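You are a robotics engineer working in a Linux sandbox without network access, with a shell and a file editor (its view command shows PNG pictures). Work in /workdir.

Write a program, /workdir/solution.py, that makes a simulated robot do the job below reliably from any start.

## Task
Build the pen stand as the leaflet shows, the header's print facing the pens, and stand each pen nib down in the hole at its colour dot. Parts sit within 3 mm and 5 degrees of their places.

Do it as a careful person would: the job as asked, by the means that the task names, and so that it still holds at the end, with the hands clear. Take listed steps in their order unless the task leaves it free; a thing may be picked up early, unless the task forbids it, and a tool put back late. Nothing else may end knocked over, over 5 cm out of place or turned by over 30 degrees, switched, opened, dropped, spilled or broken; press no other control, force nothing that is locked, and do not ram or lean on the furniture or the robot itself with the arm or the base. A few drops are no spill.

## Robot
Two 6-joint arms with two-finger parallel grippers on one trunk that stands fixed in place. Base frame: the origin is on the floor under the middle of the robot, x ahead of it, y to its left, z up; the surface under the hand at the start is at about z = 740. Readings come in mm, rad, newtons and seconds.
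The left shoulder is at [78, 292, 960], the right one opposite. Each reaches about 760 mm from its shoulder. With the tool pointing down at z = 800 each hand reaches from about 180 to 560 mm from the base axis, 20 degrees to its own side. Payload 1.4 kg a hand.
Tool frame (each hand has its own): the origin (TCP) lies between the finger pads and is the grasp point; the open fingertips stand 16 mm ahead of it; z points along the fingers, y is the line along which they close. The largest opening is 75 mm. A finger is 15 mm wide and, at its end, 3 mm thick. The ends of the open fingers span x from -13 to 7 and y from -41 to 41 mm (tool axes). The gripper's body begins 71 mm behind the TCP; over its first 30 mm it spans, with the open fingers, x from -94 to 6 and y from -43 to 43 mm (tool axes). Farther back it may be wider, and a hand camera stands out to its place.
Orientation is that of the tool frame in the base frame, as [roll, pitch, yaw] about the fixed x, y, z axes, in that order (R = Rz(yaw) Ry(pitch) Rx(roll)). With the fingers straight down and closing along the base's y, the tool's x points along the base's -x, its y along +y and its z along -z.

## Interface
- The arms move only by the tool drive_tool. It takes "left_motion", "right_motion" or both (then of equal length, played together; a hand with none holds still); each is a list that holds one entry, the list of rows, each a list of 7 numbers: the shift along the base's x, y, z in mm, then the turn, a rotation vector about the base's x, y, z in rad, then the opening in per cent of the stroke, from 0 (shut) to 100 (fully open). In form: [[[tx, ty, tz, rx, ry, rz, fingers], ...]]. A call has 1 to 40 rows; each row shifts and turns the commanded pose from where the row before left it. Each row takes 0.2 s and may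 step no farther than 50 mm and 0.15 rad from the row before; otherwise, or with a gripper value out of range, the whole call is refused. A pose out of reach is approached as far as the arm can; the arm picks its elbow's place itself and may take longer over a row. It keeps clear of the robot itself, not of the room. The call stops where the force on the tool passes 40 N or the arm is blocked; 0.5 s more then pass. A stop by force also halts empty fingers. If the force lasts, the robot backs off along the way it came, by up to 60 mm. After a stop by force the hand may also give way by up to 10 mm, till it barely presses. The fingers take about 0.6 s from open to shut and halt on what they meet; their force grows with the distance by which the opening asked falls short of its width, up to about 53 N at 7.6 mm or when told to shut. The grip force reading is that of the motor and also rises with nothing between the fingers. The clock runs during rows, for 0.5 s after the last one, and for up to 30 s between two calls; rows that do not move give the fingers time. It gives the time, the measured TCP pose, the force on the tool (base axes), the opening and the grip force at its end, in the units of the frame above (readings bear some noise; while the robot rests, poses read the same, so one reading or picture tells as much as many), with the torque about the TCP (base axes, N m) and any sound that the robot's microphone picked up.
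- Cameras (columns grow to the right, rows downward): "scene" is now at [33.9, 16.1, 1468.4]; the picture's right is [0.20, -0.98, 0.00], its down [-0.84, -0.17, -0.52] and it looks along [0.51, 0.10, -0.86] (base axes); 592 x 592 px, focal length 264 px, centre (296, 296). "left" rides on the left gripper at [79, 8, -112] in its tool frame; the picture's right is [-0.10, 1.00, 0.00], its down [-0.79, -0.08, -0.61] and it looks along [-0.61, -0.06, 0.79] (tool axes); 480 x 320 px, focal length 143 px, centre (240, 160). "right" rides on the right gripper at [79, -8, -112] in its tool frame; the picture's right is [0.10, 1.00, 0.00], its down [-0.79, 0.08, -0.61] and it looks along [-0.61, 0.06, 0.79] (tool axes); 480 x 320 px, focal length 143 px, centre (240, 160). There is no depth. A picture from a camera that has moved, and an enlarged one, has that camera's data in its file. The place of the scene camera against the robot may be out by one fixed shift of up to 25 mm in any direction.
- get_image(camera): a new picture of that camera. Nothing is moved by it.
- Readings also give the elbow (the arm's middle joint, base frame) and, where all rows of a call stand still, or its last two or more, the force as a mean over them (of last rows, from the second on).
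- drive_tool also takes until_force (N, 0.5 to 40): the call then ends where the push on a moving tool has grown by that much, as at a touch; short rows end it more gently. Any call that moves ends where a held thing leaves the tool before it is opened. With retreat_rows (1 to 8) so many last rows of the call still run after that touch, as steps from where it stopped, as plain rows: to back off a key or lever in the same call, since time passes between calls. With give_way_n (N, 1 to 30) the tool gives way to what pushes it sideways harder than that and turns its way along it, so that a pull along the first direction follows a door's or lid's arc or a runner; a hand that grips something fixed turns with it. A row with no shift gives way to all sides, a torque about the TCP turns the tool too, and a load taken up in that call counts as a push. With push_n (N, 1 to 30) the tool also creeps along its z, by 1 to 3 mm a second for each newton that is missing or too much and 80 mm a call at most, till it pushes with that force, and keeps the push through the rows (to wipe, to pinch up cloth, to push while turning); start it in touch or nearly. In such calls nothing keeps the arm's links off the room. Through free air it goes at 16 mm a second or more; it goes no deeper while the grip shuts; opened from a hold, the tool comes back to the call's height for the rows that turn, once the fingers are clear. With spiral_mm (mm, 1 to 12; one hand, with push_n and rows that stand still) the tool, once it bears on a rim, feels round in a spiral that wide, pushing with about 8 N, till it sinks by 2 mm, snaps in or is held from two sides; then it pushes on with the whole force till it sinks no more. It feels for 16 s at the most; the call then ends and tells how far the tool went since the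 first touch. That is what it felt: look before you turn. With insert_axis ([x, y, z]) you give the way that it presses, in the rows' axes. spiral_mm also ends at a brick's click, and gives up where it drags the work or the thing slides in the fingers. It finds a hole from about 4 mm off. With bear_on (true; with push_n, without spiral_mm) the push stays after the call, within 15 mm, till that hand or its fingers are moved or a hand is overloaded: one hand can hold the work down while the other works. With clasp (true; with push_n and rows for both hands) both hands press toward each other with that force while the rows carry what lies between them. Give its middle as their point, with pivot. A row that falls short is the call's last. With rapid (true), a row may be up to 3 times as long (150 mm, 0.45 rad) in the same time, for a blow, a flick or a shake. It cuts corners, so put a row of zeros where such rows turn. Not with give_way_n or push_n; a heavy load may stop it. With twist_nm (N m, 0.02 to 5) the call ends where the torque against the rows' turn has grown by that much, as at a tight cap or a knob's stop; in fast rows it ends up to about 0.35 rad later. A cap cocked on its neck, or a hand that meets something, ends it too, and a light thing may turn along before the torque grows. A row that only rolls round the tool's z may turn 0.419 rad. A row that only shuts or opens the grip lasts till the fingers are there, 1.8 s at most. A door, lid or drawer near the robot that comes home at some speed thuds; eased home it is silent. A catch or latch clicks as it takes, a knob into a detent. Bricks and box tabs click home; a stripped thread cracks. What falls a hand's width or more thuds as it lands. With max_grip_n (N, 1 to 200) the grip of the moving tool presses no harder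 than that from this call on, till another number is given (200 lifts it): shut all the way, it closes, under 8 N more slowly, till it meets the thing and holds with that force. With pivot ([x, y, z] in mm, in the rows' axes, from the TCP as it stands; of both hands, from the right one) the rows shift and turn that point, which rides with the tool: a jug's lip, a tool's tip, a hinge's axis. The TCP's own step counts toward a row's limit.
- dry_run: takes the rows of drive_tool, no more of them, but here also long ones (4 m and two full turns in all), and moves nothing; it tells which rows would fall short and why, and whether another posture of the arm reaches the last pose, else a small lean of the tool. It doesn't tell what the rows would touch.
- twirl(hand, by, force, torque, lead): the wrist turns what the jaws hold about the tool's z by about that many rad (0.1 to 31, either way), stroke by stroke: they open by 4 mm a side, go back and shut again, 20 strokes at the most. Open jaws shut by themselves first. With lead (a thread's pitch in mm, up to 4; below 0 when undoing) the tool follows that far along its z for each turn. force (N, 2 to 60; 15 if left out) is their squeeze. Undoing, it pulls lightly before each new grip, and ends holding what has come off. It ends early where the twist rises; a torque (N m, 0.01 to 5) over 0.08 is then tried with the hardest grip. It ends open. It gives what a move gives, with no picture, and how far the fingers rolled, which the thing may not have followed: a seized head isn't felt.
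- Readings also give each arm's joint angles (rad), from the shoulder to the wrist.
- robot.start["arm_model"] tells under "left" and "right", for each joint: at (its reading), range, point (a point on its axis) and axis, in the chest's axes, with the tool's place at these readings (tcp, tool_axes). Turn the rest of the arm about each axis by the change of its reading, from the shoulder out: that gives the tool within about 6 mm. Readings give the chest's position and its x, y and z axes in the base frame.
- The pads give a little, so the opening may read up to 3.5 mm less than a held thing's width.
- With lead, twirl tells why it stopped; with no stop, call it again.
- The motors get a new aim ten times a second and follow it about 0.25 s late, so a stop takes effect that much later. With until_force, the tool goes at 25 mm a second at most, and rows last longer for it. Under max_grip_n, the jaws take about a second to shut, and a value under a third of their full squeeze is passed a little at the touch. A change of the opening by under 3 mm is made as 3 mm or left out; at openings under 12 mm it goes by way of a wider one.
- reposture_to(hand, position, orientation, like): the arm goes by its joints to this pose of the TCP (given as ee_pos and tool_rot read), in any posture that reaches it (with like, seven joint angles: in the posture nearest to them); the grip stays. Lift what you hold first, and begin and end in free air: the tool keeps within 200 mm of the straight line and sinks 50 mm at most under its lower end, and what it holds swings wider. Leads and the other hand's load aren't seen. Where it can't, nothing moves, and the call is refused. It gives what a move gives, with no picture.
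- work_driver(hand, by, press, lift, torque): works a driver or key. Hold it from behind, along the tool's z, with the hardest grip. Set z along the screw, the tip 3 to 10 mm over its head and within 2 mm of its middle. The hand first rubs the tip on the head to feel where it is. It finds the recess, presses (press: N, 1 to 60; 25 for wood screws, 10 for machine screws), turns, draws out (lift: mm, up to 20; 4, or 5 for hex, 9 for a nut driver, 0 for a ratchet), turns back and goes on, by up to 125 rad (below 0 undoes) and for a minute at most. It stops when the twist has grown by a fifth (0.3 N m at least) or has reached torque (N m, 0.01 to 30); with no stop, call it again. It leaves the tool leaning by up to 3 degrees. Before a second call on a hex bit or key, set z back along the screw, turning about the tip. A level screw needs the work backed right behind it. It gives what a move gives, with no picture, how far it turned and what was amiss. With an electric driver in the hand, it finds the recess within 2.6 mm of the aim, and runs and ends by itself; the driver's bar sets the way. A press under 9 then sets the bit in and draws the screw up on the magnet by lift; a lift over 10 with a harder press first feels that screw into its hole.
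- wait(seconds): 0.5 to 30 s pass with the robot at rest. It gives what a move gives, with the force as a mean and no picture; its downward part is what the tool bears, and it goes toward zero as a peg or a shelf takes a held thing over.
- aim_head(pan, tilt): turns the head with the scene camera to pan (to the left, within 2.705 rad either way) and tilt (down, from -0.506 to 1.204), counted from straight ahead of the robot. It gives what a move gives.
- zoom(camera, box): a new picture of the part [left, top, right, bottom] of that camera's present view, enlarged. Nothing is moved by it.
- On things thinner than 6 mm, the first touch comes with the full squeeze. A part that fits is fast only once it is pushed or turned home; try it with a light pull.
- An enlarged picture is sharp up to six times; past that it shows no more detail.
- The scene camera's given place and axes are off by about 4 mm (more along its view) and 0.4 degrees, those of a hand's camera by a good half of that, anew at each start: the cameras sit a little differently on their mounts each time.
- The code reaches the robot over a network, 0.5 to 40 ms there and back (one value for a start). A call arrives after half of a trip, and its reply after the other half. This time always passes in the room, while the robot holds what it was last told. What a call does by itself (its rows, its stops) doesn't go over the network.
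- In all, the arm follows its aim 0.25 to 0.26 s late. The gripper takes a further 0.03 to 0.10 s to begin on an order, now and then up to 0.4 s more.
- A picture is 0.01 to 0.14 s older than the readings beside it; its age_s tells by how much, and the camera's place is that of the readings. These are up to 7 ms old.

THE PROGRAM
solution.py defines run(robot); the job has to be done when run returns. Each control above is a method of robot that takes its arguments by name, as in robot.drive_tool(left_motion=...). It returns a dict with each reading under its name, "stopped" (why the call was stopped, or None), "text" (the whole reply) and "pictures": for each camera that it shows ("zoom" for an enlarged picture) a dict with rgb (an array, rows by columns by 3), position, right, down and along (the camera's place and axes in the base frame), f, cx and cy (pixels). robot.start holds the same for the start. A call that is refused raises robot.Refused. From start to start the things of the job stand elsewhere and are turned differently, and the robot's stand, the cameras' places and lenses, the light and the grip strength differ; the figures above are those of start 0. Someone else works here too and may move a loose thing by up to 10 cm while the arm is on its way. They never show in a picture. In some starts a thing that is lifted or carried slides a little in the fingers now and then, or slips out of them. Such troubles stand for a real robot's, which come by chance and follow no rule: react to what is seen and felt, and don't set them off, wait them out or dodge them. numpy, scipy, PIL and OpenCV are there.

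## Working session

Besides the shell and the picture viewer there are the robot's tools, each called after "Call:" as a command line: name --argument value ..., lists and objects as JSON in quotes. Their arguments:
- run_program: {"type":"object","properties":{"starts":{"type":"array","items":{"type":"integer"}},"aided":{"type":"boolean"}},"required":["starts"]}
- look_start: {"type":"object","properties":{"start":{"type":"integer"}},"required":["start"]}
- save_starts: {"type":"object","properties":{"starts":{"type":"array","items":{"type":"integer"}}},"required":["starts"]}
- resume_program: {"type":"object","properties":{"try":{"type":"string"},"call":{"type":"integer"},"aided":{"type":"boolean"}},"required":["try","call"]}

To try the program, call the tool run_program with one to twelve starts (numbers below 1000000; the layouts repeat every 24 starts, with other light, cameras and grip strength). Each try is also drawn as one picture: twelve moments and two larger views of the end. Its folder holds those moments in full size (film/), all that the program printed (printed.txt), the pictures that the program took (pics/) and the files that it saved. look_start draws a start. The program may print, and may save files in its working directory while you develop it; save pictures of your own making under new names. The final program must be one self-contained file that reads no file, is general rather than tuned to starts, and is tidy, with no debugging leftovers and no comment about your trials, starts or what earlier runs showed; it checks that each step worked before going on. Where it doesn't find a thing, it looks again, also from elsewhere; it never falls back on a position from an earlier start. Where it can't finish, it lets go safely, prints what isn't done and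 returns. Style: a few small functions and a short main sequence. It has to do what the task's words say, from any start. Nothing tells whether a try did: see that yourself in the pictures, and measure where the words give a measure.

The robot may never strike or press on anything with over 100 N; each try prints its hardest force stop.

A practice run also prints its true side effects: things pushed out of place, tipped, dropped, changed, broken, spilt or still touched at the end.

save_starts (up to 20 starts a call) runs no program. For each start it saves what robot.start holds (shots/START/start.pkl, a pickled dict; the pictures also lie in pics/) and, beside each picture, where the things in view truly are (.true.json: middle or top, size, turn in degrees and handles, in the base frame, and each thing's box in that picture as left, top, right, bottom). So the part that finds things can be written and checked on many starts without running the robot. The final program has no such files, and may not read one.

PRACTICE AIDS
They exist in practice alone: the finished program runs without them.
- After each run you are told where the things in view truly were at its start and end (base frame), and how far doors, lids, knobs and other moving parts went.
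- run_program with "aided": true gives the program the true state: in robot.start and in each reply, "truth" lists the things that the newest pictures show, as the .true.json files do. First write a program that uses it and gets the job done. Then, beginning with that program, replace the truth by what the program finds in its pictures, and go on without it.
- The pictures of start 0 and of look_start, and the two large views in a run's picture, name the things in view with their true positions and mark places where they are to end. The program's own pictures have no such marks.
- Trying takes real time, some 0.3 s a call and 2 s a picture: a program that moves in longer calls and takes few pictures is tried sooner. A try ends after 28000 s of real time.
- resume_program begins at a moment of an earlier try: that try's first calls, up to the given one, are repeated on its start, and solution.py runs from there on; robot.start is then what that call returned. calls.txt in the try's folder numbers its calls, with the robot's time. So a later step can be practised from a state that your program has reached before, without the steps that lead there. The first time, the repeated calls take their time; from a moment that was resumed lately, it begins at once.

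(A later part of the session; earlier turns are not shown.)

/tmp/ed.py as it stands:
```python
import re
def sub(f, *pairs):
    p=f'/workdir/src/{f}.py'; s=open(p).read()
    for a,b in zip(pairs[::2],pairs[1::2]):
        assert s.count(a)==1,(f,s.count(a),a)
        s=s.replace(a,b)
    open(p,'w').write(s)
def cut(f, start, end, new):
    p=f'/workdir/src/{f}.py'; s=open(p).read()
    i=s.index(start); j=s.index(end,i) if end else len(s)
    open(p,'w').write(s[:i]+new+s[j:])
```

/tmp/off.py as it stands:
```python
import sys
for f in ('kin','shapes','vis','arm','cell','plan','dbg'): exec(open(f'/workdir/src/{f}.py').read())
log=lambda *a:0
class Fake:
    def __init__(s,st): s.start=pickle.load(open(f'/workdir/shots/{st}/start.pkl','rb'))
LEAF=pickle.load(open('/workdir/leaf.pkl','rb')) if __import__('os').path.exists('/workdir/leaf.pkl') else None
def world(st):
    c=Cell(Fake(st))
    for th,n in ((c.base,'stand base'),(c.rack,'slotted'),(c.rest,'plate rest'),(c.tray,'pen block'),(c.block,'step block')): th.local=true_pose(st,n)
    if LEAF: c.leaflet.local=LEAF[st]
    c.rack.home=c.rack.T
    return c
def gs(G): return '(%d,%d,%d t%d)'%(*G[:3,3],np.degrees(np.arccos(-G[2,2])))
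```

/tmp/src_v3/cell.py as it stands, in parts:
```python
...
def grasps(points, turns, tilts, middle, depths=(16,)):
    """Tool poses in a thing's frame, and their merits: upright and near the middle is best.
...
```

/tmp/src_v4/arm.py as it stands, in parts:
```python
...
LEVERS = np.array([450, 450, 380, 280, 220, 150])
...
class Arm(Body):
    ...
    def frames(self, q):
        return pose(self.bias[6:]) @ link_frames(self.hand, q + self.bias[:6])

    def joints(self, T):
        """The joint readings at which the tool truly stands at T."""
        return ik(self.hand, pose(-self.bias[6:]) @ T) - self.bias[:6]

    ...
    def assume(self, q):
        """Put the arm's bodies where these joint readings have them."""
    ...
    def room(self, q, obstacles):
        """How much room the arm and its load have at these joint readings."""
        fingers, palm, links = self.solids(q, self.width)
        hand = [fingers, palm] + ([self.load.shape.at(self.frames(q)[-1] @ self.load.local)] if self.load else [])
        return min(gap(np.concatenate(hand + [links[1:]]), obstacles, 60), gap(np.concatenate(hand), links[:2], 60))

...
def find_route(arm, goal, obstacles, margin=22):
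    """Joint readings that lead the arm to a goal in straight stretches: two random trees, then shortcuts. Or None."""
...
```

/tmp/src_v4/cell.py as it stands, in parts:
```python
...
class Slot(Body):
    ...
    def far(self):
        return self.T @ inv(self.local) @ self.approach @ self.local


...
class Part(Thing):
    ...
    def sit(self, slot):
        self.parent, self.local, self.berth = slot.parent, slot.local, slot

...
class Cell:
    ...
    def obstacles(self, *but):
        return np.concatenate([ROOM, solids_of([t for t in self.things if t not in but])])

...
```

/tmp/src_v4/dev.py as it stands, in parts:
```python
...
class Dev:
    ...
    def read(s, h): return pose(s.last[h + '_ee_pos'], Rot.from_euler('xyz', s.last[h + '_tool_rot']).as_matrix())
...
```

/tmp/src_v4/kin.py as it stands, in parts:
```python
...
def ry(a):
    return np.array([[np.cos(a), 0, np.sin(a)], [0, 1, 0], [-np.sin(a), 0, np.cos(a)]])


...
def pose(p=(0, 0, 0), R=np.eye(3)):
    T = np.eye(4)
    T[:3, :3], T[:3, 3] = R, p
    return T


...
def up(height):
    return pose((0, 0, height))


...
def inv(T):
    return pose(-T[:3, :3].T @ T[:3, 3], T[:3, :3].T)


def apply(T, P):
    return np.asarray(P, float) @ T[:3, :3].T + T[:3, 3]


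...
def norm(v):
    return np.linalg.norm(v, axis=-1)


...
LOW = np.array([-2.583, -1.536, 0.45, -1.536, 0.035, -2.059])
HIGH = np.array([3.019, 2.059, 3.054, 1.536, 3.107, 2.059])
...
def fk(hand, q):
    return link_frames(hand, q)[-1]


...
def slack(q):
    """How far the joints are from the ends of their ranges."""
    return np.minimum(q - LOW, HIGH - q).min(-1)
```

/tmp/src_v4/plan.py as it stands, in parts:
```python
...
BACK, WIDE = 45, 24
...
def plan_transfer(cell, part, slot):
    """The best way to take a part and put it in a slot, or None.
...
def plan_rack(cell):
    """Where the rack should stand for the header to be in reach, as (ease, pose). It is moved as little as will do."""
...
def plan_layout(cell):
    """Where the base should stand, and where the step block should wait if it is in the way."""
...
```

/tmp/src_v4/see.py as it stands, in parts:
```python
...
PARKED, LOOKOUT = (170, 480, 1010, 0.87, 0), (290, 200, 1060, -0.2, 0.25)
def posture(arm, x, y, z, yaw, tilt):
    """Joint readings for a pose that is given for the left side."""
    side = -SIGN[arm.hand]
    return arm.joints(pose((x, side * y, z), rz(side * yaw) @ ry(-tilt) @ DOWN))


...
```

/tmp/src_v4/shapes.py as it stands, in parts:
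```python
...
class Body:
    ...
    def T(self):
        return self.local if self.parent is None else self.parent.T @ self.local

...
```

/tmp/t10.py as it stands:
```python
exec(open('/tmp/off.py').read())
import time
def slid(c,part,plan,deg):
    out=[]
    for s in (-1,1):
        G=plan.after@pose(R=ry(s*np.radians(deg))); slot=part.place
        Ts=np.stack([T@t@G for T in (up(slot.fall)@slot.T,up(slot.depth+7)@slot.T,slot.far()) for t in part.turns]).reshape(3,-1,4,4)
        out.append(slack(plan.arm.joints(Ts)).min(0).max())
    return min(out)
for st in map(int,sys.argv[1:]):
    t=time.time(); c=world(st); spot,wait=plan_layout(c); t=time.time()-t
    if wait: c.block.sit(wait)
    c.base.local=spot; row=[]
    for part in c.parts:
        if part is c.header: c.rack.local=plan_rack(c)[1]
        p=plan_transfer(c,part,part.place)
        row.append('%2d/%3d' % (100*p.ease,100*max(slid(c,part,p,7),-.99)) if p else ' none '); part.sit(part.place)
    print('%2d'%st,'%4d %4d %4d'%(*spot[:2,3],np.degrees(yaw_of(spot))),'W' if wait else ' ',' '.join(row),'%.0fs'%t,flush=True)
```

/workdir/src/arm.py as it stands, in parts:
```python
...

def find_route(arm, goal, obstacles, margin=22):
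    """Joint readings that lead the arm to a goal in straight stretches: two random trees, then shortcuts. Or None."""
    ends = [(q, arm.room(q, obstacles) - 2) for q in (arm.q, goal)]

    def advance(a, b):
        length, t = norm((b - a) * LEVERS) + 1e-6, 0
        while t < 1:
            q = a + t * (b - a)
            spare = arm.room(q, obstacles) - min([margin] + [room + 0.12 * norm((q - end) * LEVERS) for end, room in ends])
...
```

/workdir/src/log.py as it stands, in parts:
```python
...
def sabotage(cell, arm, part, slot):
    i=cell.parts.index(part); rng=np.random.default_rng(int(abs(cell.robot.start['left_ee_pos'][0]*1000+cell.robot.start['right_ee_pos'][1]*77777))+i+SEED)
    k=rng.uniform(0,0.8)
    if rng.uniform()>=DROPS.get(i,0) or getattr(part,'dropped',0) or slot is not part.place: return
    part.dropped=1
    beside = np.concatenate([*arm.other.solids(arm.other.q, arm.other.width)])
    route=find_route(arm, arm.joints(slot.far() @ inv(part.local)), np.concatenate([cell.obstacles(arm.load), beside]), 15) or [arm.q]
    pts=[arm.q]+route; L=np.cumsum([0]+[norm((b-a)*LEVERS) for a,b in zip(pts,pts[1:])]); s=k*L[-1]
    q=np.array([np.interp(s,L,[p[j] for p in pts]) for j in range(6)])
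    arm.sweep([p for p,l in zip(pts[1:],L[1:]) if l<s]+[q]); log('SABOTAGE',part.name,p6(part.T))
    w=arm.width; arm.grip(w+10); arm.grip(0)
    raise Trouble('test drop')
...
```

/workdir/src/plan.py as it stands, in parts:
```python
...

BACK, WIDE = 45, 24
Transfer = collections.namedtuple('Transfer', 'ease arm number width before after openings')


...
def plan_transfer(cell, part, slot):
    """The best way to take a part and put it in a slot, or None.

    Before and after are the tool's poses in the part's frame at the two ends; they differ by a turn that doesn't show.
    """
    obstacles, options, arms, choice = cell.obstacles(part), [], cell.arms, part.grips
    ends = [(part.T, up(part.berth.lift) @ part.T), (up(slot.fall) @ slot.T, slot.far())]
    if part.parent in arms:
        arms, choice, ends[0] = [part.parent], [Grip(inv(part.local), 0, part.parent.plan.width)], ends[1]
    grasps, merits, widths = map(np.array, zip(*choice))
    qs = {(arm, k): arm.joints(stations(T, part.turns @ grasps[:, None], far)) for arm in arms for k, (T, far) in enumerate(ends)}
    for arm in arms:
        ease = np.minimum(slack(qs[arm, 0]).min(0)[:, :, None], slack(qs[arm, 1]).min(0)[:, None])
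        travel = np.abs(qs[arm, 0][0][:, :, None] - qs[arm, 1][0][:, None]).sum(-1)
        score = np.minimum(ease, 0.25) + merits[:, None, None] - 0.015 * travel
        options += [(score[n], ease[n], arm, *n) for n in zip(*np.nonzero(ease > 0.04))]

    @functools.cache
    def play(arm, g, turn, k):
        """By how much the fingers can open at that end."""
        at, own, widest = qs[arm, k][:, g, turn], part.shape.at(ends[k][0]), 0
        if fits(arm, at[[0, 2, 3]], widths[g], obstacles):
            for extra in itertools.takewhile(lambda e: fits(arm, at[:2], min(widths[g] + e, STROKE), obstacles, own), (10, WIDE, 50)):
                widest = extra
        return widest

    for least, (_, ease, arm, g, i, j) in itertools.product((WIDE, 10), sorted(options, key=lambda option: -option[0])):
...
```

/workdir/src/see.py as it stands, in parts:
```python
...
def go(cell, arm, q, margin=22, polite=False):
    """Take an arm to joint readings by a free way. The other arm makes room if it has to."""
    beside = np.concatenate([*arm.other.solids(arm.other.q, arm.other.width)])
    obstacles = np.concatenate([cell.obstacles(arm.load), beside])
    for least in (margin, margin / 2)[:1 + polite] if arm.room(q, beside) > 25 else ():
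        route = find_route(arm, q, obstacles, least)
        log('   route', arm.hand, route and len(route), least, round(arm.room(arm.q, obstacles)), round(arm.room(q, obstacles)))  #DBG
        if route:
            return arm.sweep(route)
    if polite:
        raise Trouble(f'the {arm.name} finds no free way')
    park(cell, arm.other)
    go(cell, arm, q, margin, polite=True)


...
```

View /tmp/a.jpg

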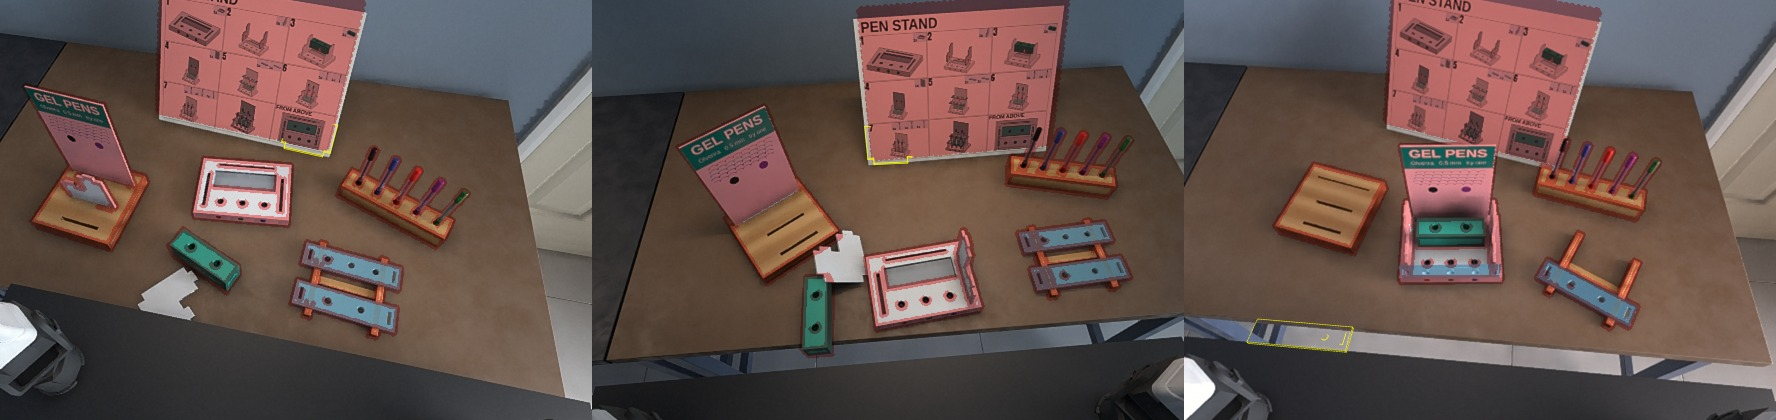

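```bash
cd /workdir; cat > /tmp/e11.py <<'EOF'
exec(open('/tmp/ed.py').read())
sub('plan', """        travel = np.abs(qs[arm, 0][0][:, :, None] - qs[arm, 1][0][:, None]).sum(-1)
        score = np.minimum(ease, 0.25) + merits[:, None, None] - 0.015 * travel
        options += [(score[n], ease[n], arm, *n) for n in zip(*np.nonzero(ease > 0.04))]
""", """        travel = np.abs(qs[arm, 0][0][:, :, None] - qs[arm, 1][0][:, None]).sum(-1)
        slid = slack(arm.joints(np.stack([T @ part.turns @ grasps[:, None] @ slide for T in ends[1] for slide in SLIDES]))).min(0)
        worth = np.minimum(ease, 0.25) * np.where(slid > 0.03, 1, 0.4)[:, None]
        score = worth + merits[:, None, None] - 0.015 * travel
        options += [(score[n], worth[n], arm, *n) for n in zip(*np.nonzero(ease > 0.04))]
""", "BACK, WIDE = 45, 24\n", "BACK, WIDE = 45, 24\nSLIDES = [pose((0, 0, -8), ry(a)) for a in (-0.12, 0.12)]\n",
'''    """The best way to take a part and put it in a slot, or None.
''', '''    """The best way to take a part and put it in a slot, or None. The slot should stay in reach if the part slides in the fingers.
''')
EOF
python3 /tmp/e11.py; (python3 /tmp/t10.py $(seq 0 11) > /tmp/o1 &  python3 /tmp/t10.py $(seq 12 23) > /tmp/o2; wait); cat /tmp/o1 /tmp/o2
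cat > /tmp/t12.py <<'EOF'
exec(open('/tmp/off.py').read()); exec(open('/workdir/src/see.py').read())
import time
allr=[]
for st in map(int,sys.argv[1:]):
    c=world(st); spot,wait=plan_layout(c)
    if wait: c.block.sit(wait)
    c.base.local=spot; row=[]
    for a in c.arms: a.assume(posture(a,*PARKED))
    for part in c.parts:
        if part is c.header: c.rack.local=plan_rack(c)[1]
        p=plan_transfer(c,part,part.place); arm=p.arm; arm.width=p.width
        arm.assume(arm.joints(up(part.berth.lift)@part.T@p.before)); part.parent,part.local,arm.load=arm,inv(p.after),part
        goal=arm.joints(part.place.far()@p.after); t=time.time(); ob=c.obstacles(part)
        r=find_route(arm,goal,ob,22) or find_route(arm,goal,ob,11); t=time.time()-t
        if r:
            pts=[arm.q]+r; P=np.array([apply(arm.frames(a+s*(b-a))[-1]@part.local,part.shape.middle) for a,b in zip(pts,pts[1:]) for s in np.linspace(0,1,12)])
            e=P[[0,-1]]; L=norm(np.diff(P,axis=0)).sum()
            allr.append((L-norm(e[0]-e[1]),max(0,min(e[:,0].min(),300)-P[:,0].min()),max(0,P[:,0].max()-max(e[:,0].max(),520)),P[:,2].max()-e[:,2].max(),t))
            row.append('%d:%3d %2d %2d %3d|'%(len(r),*allr[-1][:4]))
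        else: row.append('none|')
        arm.load=None; part.sit(part.place); arm.assume(posture(arm,*PARKED))
    print(st,''.join(row),flush=True)
print(np.mean(allr,0),np.percentile(allr,90,axis=0))
EOF
(python3 /tmp/t12.py 0 1 2 3 4 > /tmp/o1 &  python3 /tmp/t12.py 7 8 9 10 11 > /tmp/o2; wait); cat /tmp/o1 /tmp/o2
```

```text
 0  452  101  -83   25/ 28 12/ 30 25/ 34 20/ 21 25/ 33 10/  8 25/  0 25/ 52 25/ 12 25/ 52 25/ 31 13s
 1  400   20  -84   25/  8 25/ 14 25/ 39 25/ 24 25/ 21 25/ 22 25/ 55 25/ 30 25/  8 25/ 24 25/ 32 1s
 2  440   40  -84   25/ 26 25/ 26 25/ 28 25/ 25 25/ 60 20/ 17 25/  4 25/ 50 25/ 22 25/ 44 25/ 18 1s
 3  420   40  -84   18/  6 25/ 15 25/ 36 16/ 14 25/ 17 24/ 22 25/ 29 25/ 57 25/ 37 25/ 10 25/ 24 1s
 4  380   40  -84 W 16/ 13 25/ 17 17/ 35 14/ 11 25/ 25 22/ 20 25/ 55 25/ 30 25/ 46 25/ 24 25/ 32 5s
 5  320  -60  -84 W 14/ 11 25/ 37  9/ 21 24/ 27 25/ 54 25/ 22 25/ 46 25/ 48 25/ 41 25/ 44 25/ 45 2s
 6  380  140  -75 W 25/ 23 25/ 33 25/ 56 22/ 30 25/ 79 15/ 14 25/ 71 25/  9 25/ 37 25/ 13 25/ 41 12s
 7  420   20  -84   13/ 27 24/ 32 25/ 12 24/ 54 25/ 26 24/ 21 25/ 44 25/ 23 25/ 44 25/ 18 25/ 28 1s
 8  400   60  -84   25/ 11 25/ 19 25/ 44 18/ 19 25/ 14 18/ 16 25/ 29 25/ 57 25/ 35 25/  9 25/ 24 1s
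 9  480   80  -84   25/ 18 25/ 17 10/  5 17/ 26 25/ -5 17/ 15 25/ 93 25/ 45 25/  5 25/ 47 25/ 23 7s
10  420    0  -84   25/ 39 25/ 26 25/ 27 25/ 37 25/ 23 25/ 21 25/ 55 25/ 28 25/ 10 25/ 24 25/ 31 1s
11  400   60  -84   25/ 11 25/ 19 25/ 61 25/ 34 25/ 14 11/  8 25/ 29 25/ 57 25/ 35 25/  9 25/ 24 5s
12  460  -80  -84   25/ 81 25/ 20 16/ 12 25/ 35 25/ 29 25/ 35 25/ 20 25/ 30 25/ 22 25/ 29 25/ 33 1s
13  400  -20  -75   13/ 11 25/ 29 25/ 29 24/ 47 25/ 33 25/ 37 25/ 28 25/ 35 25/ 27 25/ 33 25/ 62 1s
14  420  -40  -84   25/ 69 25/ 20 25/ 30 25/ 33 25/ 36 25/ 27 25/ 25 25/ 35 25/ 24 25/ 32 25/ 13 1s
15  420  100  -84   25/ 18 25/ 16 25/ 43 10/ 25 25/ 43  8/  6 25/ 70 25/ 22 25/ 40 25/ 21 25/ 44 12s
16  420  -40  -84   25/ 73 25/ 23 25/ 45 25/ 51 25/ 36 25/ 27 25/ 25 25/ 35 25/ 24 25/ 32 25/ 13 1s
17  420 -100  -84   25/ 91 25/ 25 25/ 38 25/ 29 25/ 42 25/ 41 25/ 37 25/ 41 24/ 11 25/ 15 25/ 18 1s
18  440  120  -84   25/ 13 24/ 11 25/ 39 18/ 11 25/ 25  5/  4 25/ 58 25/ 48 25/ 60 25/ 45 25/ 25 9s
19  460   40  -84   24/ 42 24/ 20 25/ 18 11/ 16 25/ 53 24/ 22 25/ 52 25/ 34 25/ 60 25/ 38 25/  8 11s
20  420   60  -84   16/ 29 25/ 17 25/ 39 21/ 19 25/ 50 17/ 15 25/  5 25/ 53 25/ 18 25/ 44 25/ 18 2s
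21  440    0  -84   25/ 20 25/ 18 25/ 15 25/ 26 21/ 16 25/ 22 25/ 43 25/ 20 25/ 44 25/ 18 25/ 27 1s
22  420   60  -84   25/ 29 25/ 14 25/ 15 21/ 19 25/ 50 13/ 11 25/  5 25/ 53 25/ 18 25/ 44 25/ 18 4s
23  460   60  -84   25/ 24 25/ 24 25/ 24 15/ 20 25/ 46 22/ 21 25/ 38 25/ 18 25/ 46 25/ 24 25/ 44 8s
0 3:380  0  0 317|2:157  0  0 132|3:280  7  0 149|2:346  0 83 236|3: 43  0  0  24|4:313 77  0 109|3:383  0 19 248|3:576 50 10 160|3: 50  0  0  48|2: 52  0  0  61|3:  6  0  0   6|
1 4:408  0  0 294|2: 31  0  0  38|2:377 77  0 162|4: 98  0  0  86|3:352 53  0 148|3: 28  0  0  19|3:711 20 25 306|2:265  0  0 168|3:348 91  0  18|2: 54  0  0  31|2:214 25  0 114|
2 3:898 17 46 401|3:322  0  0 115|3:232  0  0 106|2:402  0 50 279|4: 44  0  0  20|2: 54  0  0  45|2:218  0  0 104|2: 78  0  0  52|2:253 65  0  71|2: 61  0  0  71|2: 44  0  0  38|
3 3:623 33  0 400|2: 23  0  0  28|3:257  0  2  70|2:121  0 42  53|3:466 79  0 149|3:107  0  0  39|3:244  0  0 168|3:188  0  0 118|3:420  0 26 265|3:588 42 39 297|4: 18  0  0   6|
4 2: 30  0  0  47|2: 26  0  0  40|4:353  0  0  48|2: 10  0  0  20|3:313 64  0  61|3:235 95  0  63|3:327  0  0 139|2:320 49  0  86|3: 24  0  0  25|3:647 45  0 370|2: 74  0  0  44|
[245.79  16.3    6.3  122.51   0.2 ] [532.25  65.09  25.84 296.07   0.4 ]
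7 2: 32  0  0  58|2:  4  0  0  12|3:310  4  0 120|3: 37  0 19  16|3: 91  0  0  19|2:397  0  0 271|3:418  0  8 243|3: 23  0  0  14|2:140  0  0  58|2: 33  0  0  35|2: 72  0  0  69|
8 2: 45  0  0  51|3:150  0  0  59|4:144 76  0  20|2:128  0 26  69|3:251 36  0 118|4: 57  0  0  21|3:299  0  0 171|3: 85  0  0  55|3:462 91  0 211|3:516  0 53 278|2: 92  0  0  74|
9 2:869 113  0 453|2: 57  0  0  58|4:211  0  0  48|2:169  0 46  76|3: 70  0  0  17|3:249  0  0 128|3: 54  0  0   5|2: 42  0  0  38|2: 14  0  0  18|2:  9  0  0   7|2: 15  0  0  22|
10 3:169 55  0 134|4:696  0 15 323|3: 83  0  0  13|3:127  0  0 134|4:131  0  0  90|2:144  0  0 115|3:435  0 42 210|2: 29  0  0  29|4:341  0 27 108|2: 43  0  0  32|2:191  0  0 165|
11 3: 44 28  0  44|2:140 55  0  73|2: 82  0  0  37|2: 83  0  0  96|3:190 30  0  95|2:106  0  0  57|3:945 47  0 401|3:269  0  0  78|2: 34  0  0  10|3:636 113  0 154|2:111  0  0  42|
[192.77  11.9    4.38  97.83   0.19] [451.68  51.96  17.93 230.63   0.35]
```

```bash
cd /workdir; cat > /tmp/e12.py <<'EOF'
exec(open('/tmp/ed.py').read())
cut('arm', "def find_route(", None, '''class Router:
    """Finds joint readings that lead an arm to a goal in free, straight stretches. Near the two ends less margin will do."""

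    def __init__(self, arm, goal, obstacles, margin):
        self.arm, self.goal, self.obstacles, self.margin, self.rng = arm, goal, obstacles, margin, np.random.default_rng()
        self.ends = [(q, arm.room(q, obstacles) - 2) for q in (arm.q, goal)]

    def advance(self, a, b):
        """The share of a stretch that is free."""
        length, t = norm((b - a) * LEVERS) + 1e-6, 0
        while t < 1:
            q = a + t * (b - a)
            need = min([self.margin] + [room + 0.12 * norm((q - end) * LEVERS) for end, room in self.ends])
            spare = self.arm.room(q, self.obstacles) - need
            if spare < 0:
                return max(0, t - 25 / length)
            t += (7 + spare) / length
        return 1

    def grow(self, tree, target):
        way = min(tree, key=lambda w: norm((w[-1] - target) * LEVERS))
        t = self.advance(way[-1], target)
        if t > 0:
            tree.append(way + [way[-1] + t * (target - way[-1])])
        return t

    def explore(self):
        """Grow a random tree from each end until they meet."""
        trees = [[self.arm.q]], [[self.goal]]
        for i in range(700):
            tree, other = trees[i % 2], trees[1 - i % 2]
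            target = tree[self.rng.integers(len(tree))][-1] + self.rng.normal(size=6) / LEVERS * self.rng.uniform(20, 140)
            if self.grow(tree, target.clip(LOW + 0.06, HIGH - 0.06)) and self.grow(other, tree[-1][-1]) == 1:
                return self.shorten(trees[0][-1] + trees[1][-1][-2::-1])
        return None

    def shorten(self, route):
        """Cut corners, then leave out every stop that isn't needed."""
        for _ in range(12 if len(route) > 2 else 0):
            i, (s, t) = self.rng.integers(1, len(route) - 1), self.rng.uniform(0.2, 1, 2)
            a, b = route[i] + s * (route[i - 1] - route[i]), route[i] + t * (route[i + 1] - route[i])
            if self.advance(a, b) == 1:
                route[i:i + 1] = [a, b]
        stops = [0]
        while (here := stops[-1]) < len(route) - 1:
            stops.append(next(k for k in range(len(route) - 1, here, -1) if k == here + 1 or self.advance(route[here], route[k]) == 1))
        return [route[k] for k in stops]

    def cost(self, route):
        """The hand's way should be short and low, and stay well over the table."""
        P = np.array([fk(self.arm.hand, q)[:3, 3] for a, b in zip(route, route[1:]) for q in np.linspace(a, b, 8)])
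        return norm(np.diff(P, axis=0)).sum() + P[:, 2].max() + 3 * max(0, 300 - P[:, 0].min()) + 20 * len(route)

    def route(self):
        """The stops of the best of several ways, or None. A load is worth more tries."""
        if self.advance(self.arm.q, self.goal) == 1:
            return [self.goal]
        routes = list(itertools.takewhile(bool, (self.explore() for _ in range(12 if self.arm.load else 3))))
        return min(routes, key=self.cost)[1:] if routes else None
''')
sub('see', "find_route(arm, q, obstacles, least)", "Router(arm, q, obstacles, least).route()")
sub('log', "find_route(arm, arm.joints(slot.far() @ inv(part.local)), np.concatenate([cell.obstacles(arm.load), beside]), 15)", "Router(arm, arm.joints(slot.far() @ inv(part.local)), np.concatenate([cell.obstacles(arm.load), beside]), 20).route()")
EOF
python3 /tmp/e12.py; sed -i 's/r=find_route(arm,goal,ob,22) or find_route(arm,goal,ob,11)/r=Router(arm,goal,ob,22).route() or Router(arm,goal,ob,11).route()/' /tmp/t12.py; (python3 /tmp/t12.py 0 1 2 3 4 > /tmp/o1 &  python3 /tmp/t12.py 7 8 9 10 11 > /tmp/o2; wait); cat /tmp/o1 /tmp/o2
```

```text
0 3: 88  0  0 100|3: 58  0  0  65|2: 73  0  0  18|3: 43  0 18  29|2: 32  0  0  17|3: 66 18  0  25|2: 23  0  0   9|2: 41  0  0   8|2: 49  0  0  51|2: 21  0  0  27|2: 24  0  0  13|
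1 3: 72  0  0  45|2: 17  0  0  20|3: 55  0  0  16|2: 35  0  0  63|3:159 19  0  75|3: 34  0  0  12|2:154  0  0  63|2: 50  0  0  17|3: 71  0  0  70|3: 26  0  0   9|3: 23  0  0   9|
2 2:105 33  0 109|3: 92  0  0  34|3:151  0  0  38|3: 37  0  0  22|3:112  0  0  48|4: 30  0  0  12|2: 66  0  0   5|2: 22  0  0  18|2: 14  0  0  10|3: 12  0  0   3|3: 16  0  0   2|
3 2: 46  9  0  56|2: 26  0  0  26|3: 71  0  0  15|3: 12  0  0  17|3: 83  0  0  61|2: 64  0  0  38|2: 91  0  0  29|2: 18  0  0  12|2: 34  0  0  13|3: 24  0  0  19|2: 20  0  0  12|
4 2: 11  0  0  23|2: 12  0  0  24|3: 65  0  0  20|3: 17  0 10  22|3:170  0  0 132|3: 60  0  0  23|3: 32  0  0   8|2: 22  0  0  22|2: 31  0  0  26|2: 22  0  0  30|2: 26  0  0  16|
[51.88  1.48  0.52 31.59  2.49] [99.96  0.    0.   65.01  4.15]
7 2:  9  0  0  27|2: 21  0  0  21|3:115 25  0  39|2:  4  0  0  20|3: 87 12  0  14|3: 25  0  0  17|2: 69  0  0  39|3: 26  0  0   6|2: 73  0  0  20|2: 11  0  0   8|2: 12  0  0  11|
8 2: 27  0  0  34|2: 13  0  0  19|4:151  0  0  26|3: 11  0  0  25|3: 83  0  0  69|3:117  6  0  33|2:165  0  0  91|2: 73  0  0  19|2: 99  0  0  95|2: 25  0  0  13|2: 50  0  0  17|
9 2: 30  0  0  64|2: 16  0  0  25|4: 79  0  0   8|2: 17  0 24  22|3: 65  0  0  27|3: 45  0  0  17|2: 45  0  0   7|3: 17  0  0  15|2: 30  0  0  17|2: 14  0  0  15|2: 16  0  0   8|
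10 2: 92 33  0  93|3:113 39  0  30|3: 74  0  0  17|3: 30  0  0  19|3: 65  0  0  38|3: 43  0  0  18|3: 33  0  0   7|2: 24  0  0  25|2: 13  0  0  16|3: 15  0  0   1|2: 20  0  0  18|
11 2:100 29  0  92|3: 27  0  0  27|2: 90  0  0  30|2: 30  0  0  52|4: 91  0  0  51|2: 63  0  0  29|2:115  0  0  30|3: 61  0  0  24|2: 38  0  0  11|2: 13  0  0  14|2: 25  0  0  16|
[51.7   2.65  0.46 28.56  2.34] [108.22   3.65   0.    59.96   3.81]
```

```bash
cd /workdir; ls; wc -l src/*; cat build.py; cat /tmp/ed.py
```

```text
build.py
fitkin.py
inhand.py
leaf.pkl
lk.py
mont.py
pic.py
pics
resume.py
runs
shots
solution.py
src
start0
tab.py
tab.txt
   228 src/arm.py
   169 src/cell.py
    29 src/dbg.py
    55 src/dev.py
   293 src/job.py
   145 src/kin.py
    65 src/log.py
   248 src/plan.py
   212 src/see.py
   232 src/shapes.py
   213 src/shapes_old.py
    49 src/study.py
   213 src/vis.py
   226 src/vis_old.py
  2377 total
import sys,re
# python3 build.py [final] [extra files]
args=sys.argv[1:]; final='final' in args; extra=[a for a in args if a!='final']
import os
parts=[f for f in ['kin','shapes','vis','arm','cell','plan','see','job'] if os.path.exists(f'/workdir/src/{f}.py')]
s=''.join(open(f'/workdir/src/{f}.py').read() for f in parts)
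if final: s='\n'.join(l for l in s.split('\n') if '#DBG' not in l)
else: s+='\n'+open('/workdir/src/dbg.py').read()+'\n'+open('/workdir/src/log.py').read()+''.join('\n'+open(f).read() for f in extra)
compile(s,'solution.py','exec'); open('/workdir/solution.py','w').write(s); print(s.count('\n'),'lines')
import re
def sub(f, *pairs):
    p=f'/workdir/src/{f}.py'; s=open(p).read()
    for a,b in zip(pairs[::2],pairs[1::2]):
        assert s.count(a)==1,(f,s.count(a),a)
        s=s.replace(a,b)
    open(p,'w').write(s)
def cut(f, start, end, new):
    p=f'/workdir/src/{f}.py'; s=open(p).read()
    i=s.index(start); j=s.index(end,i) if end else len(s)
    open(p,'w').write(s[:i]+new+s[j:])
```

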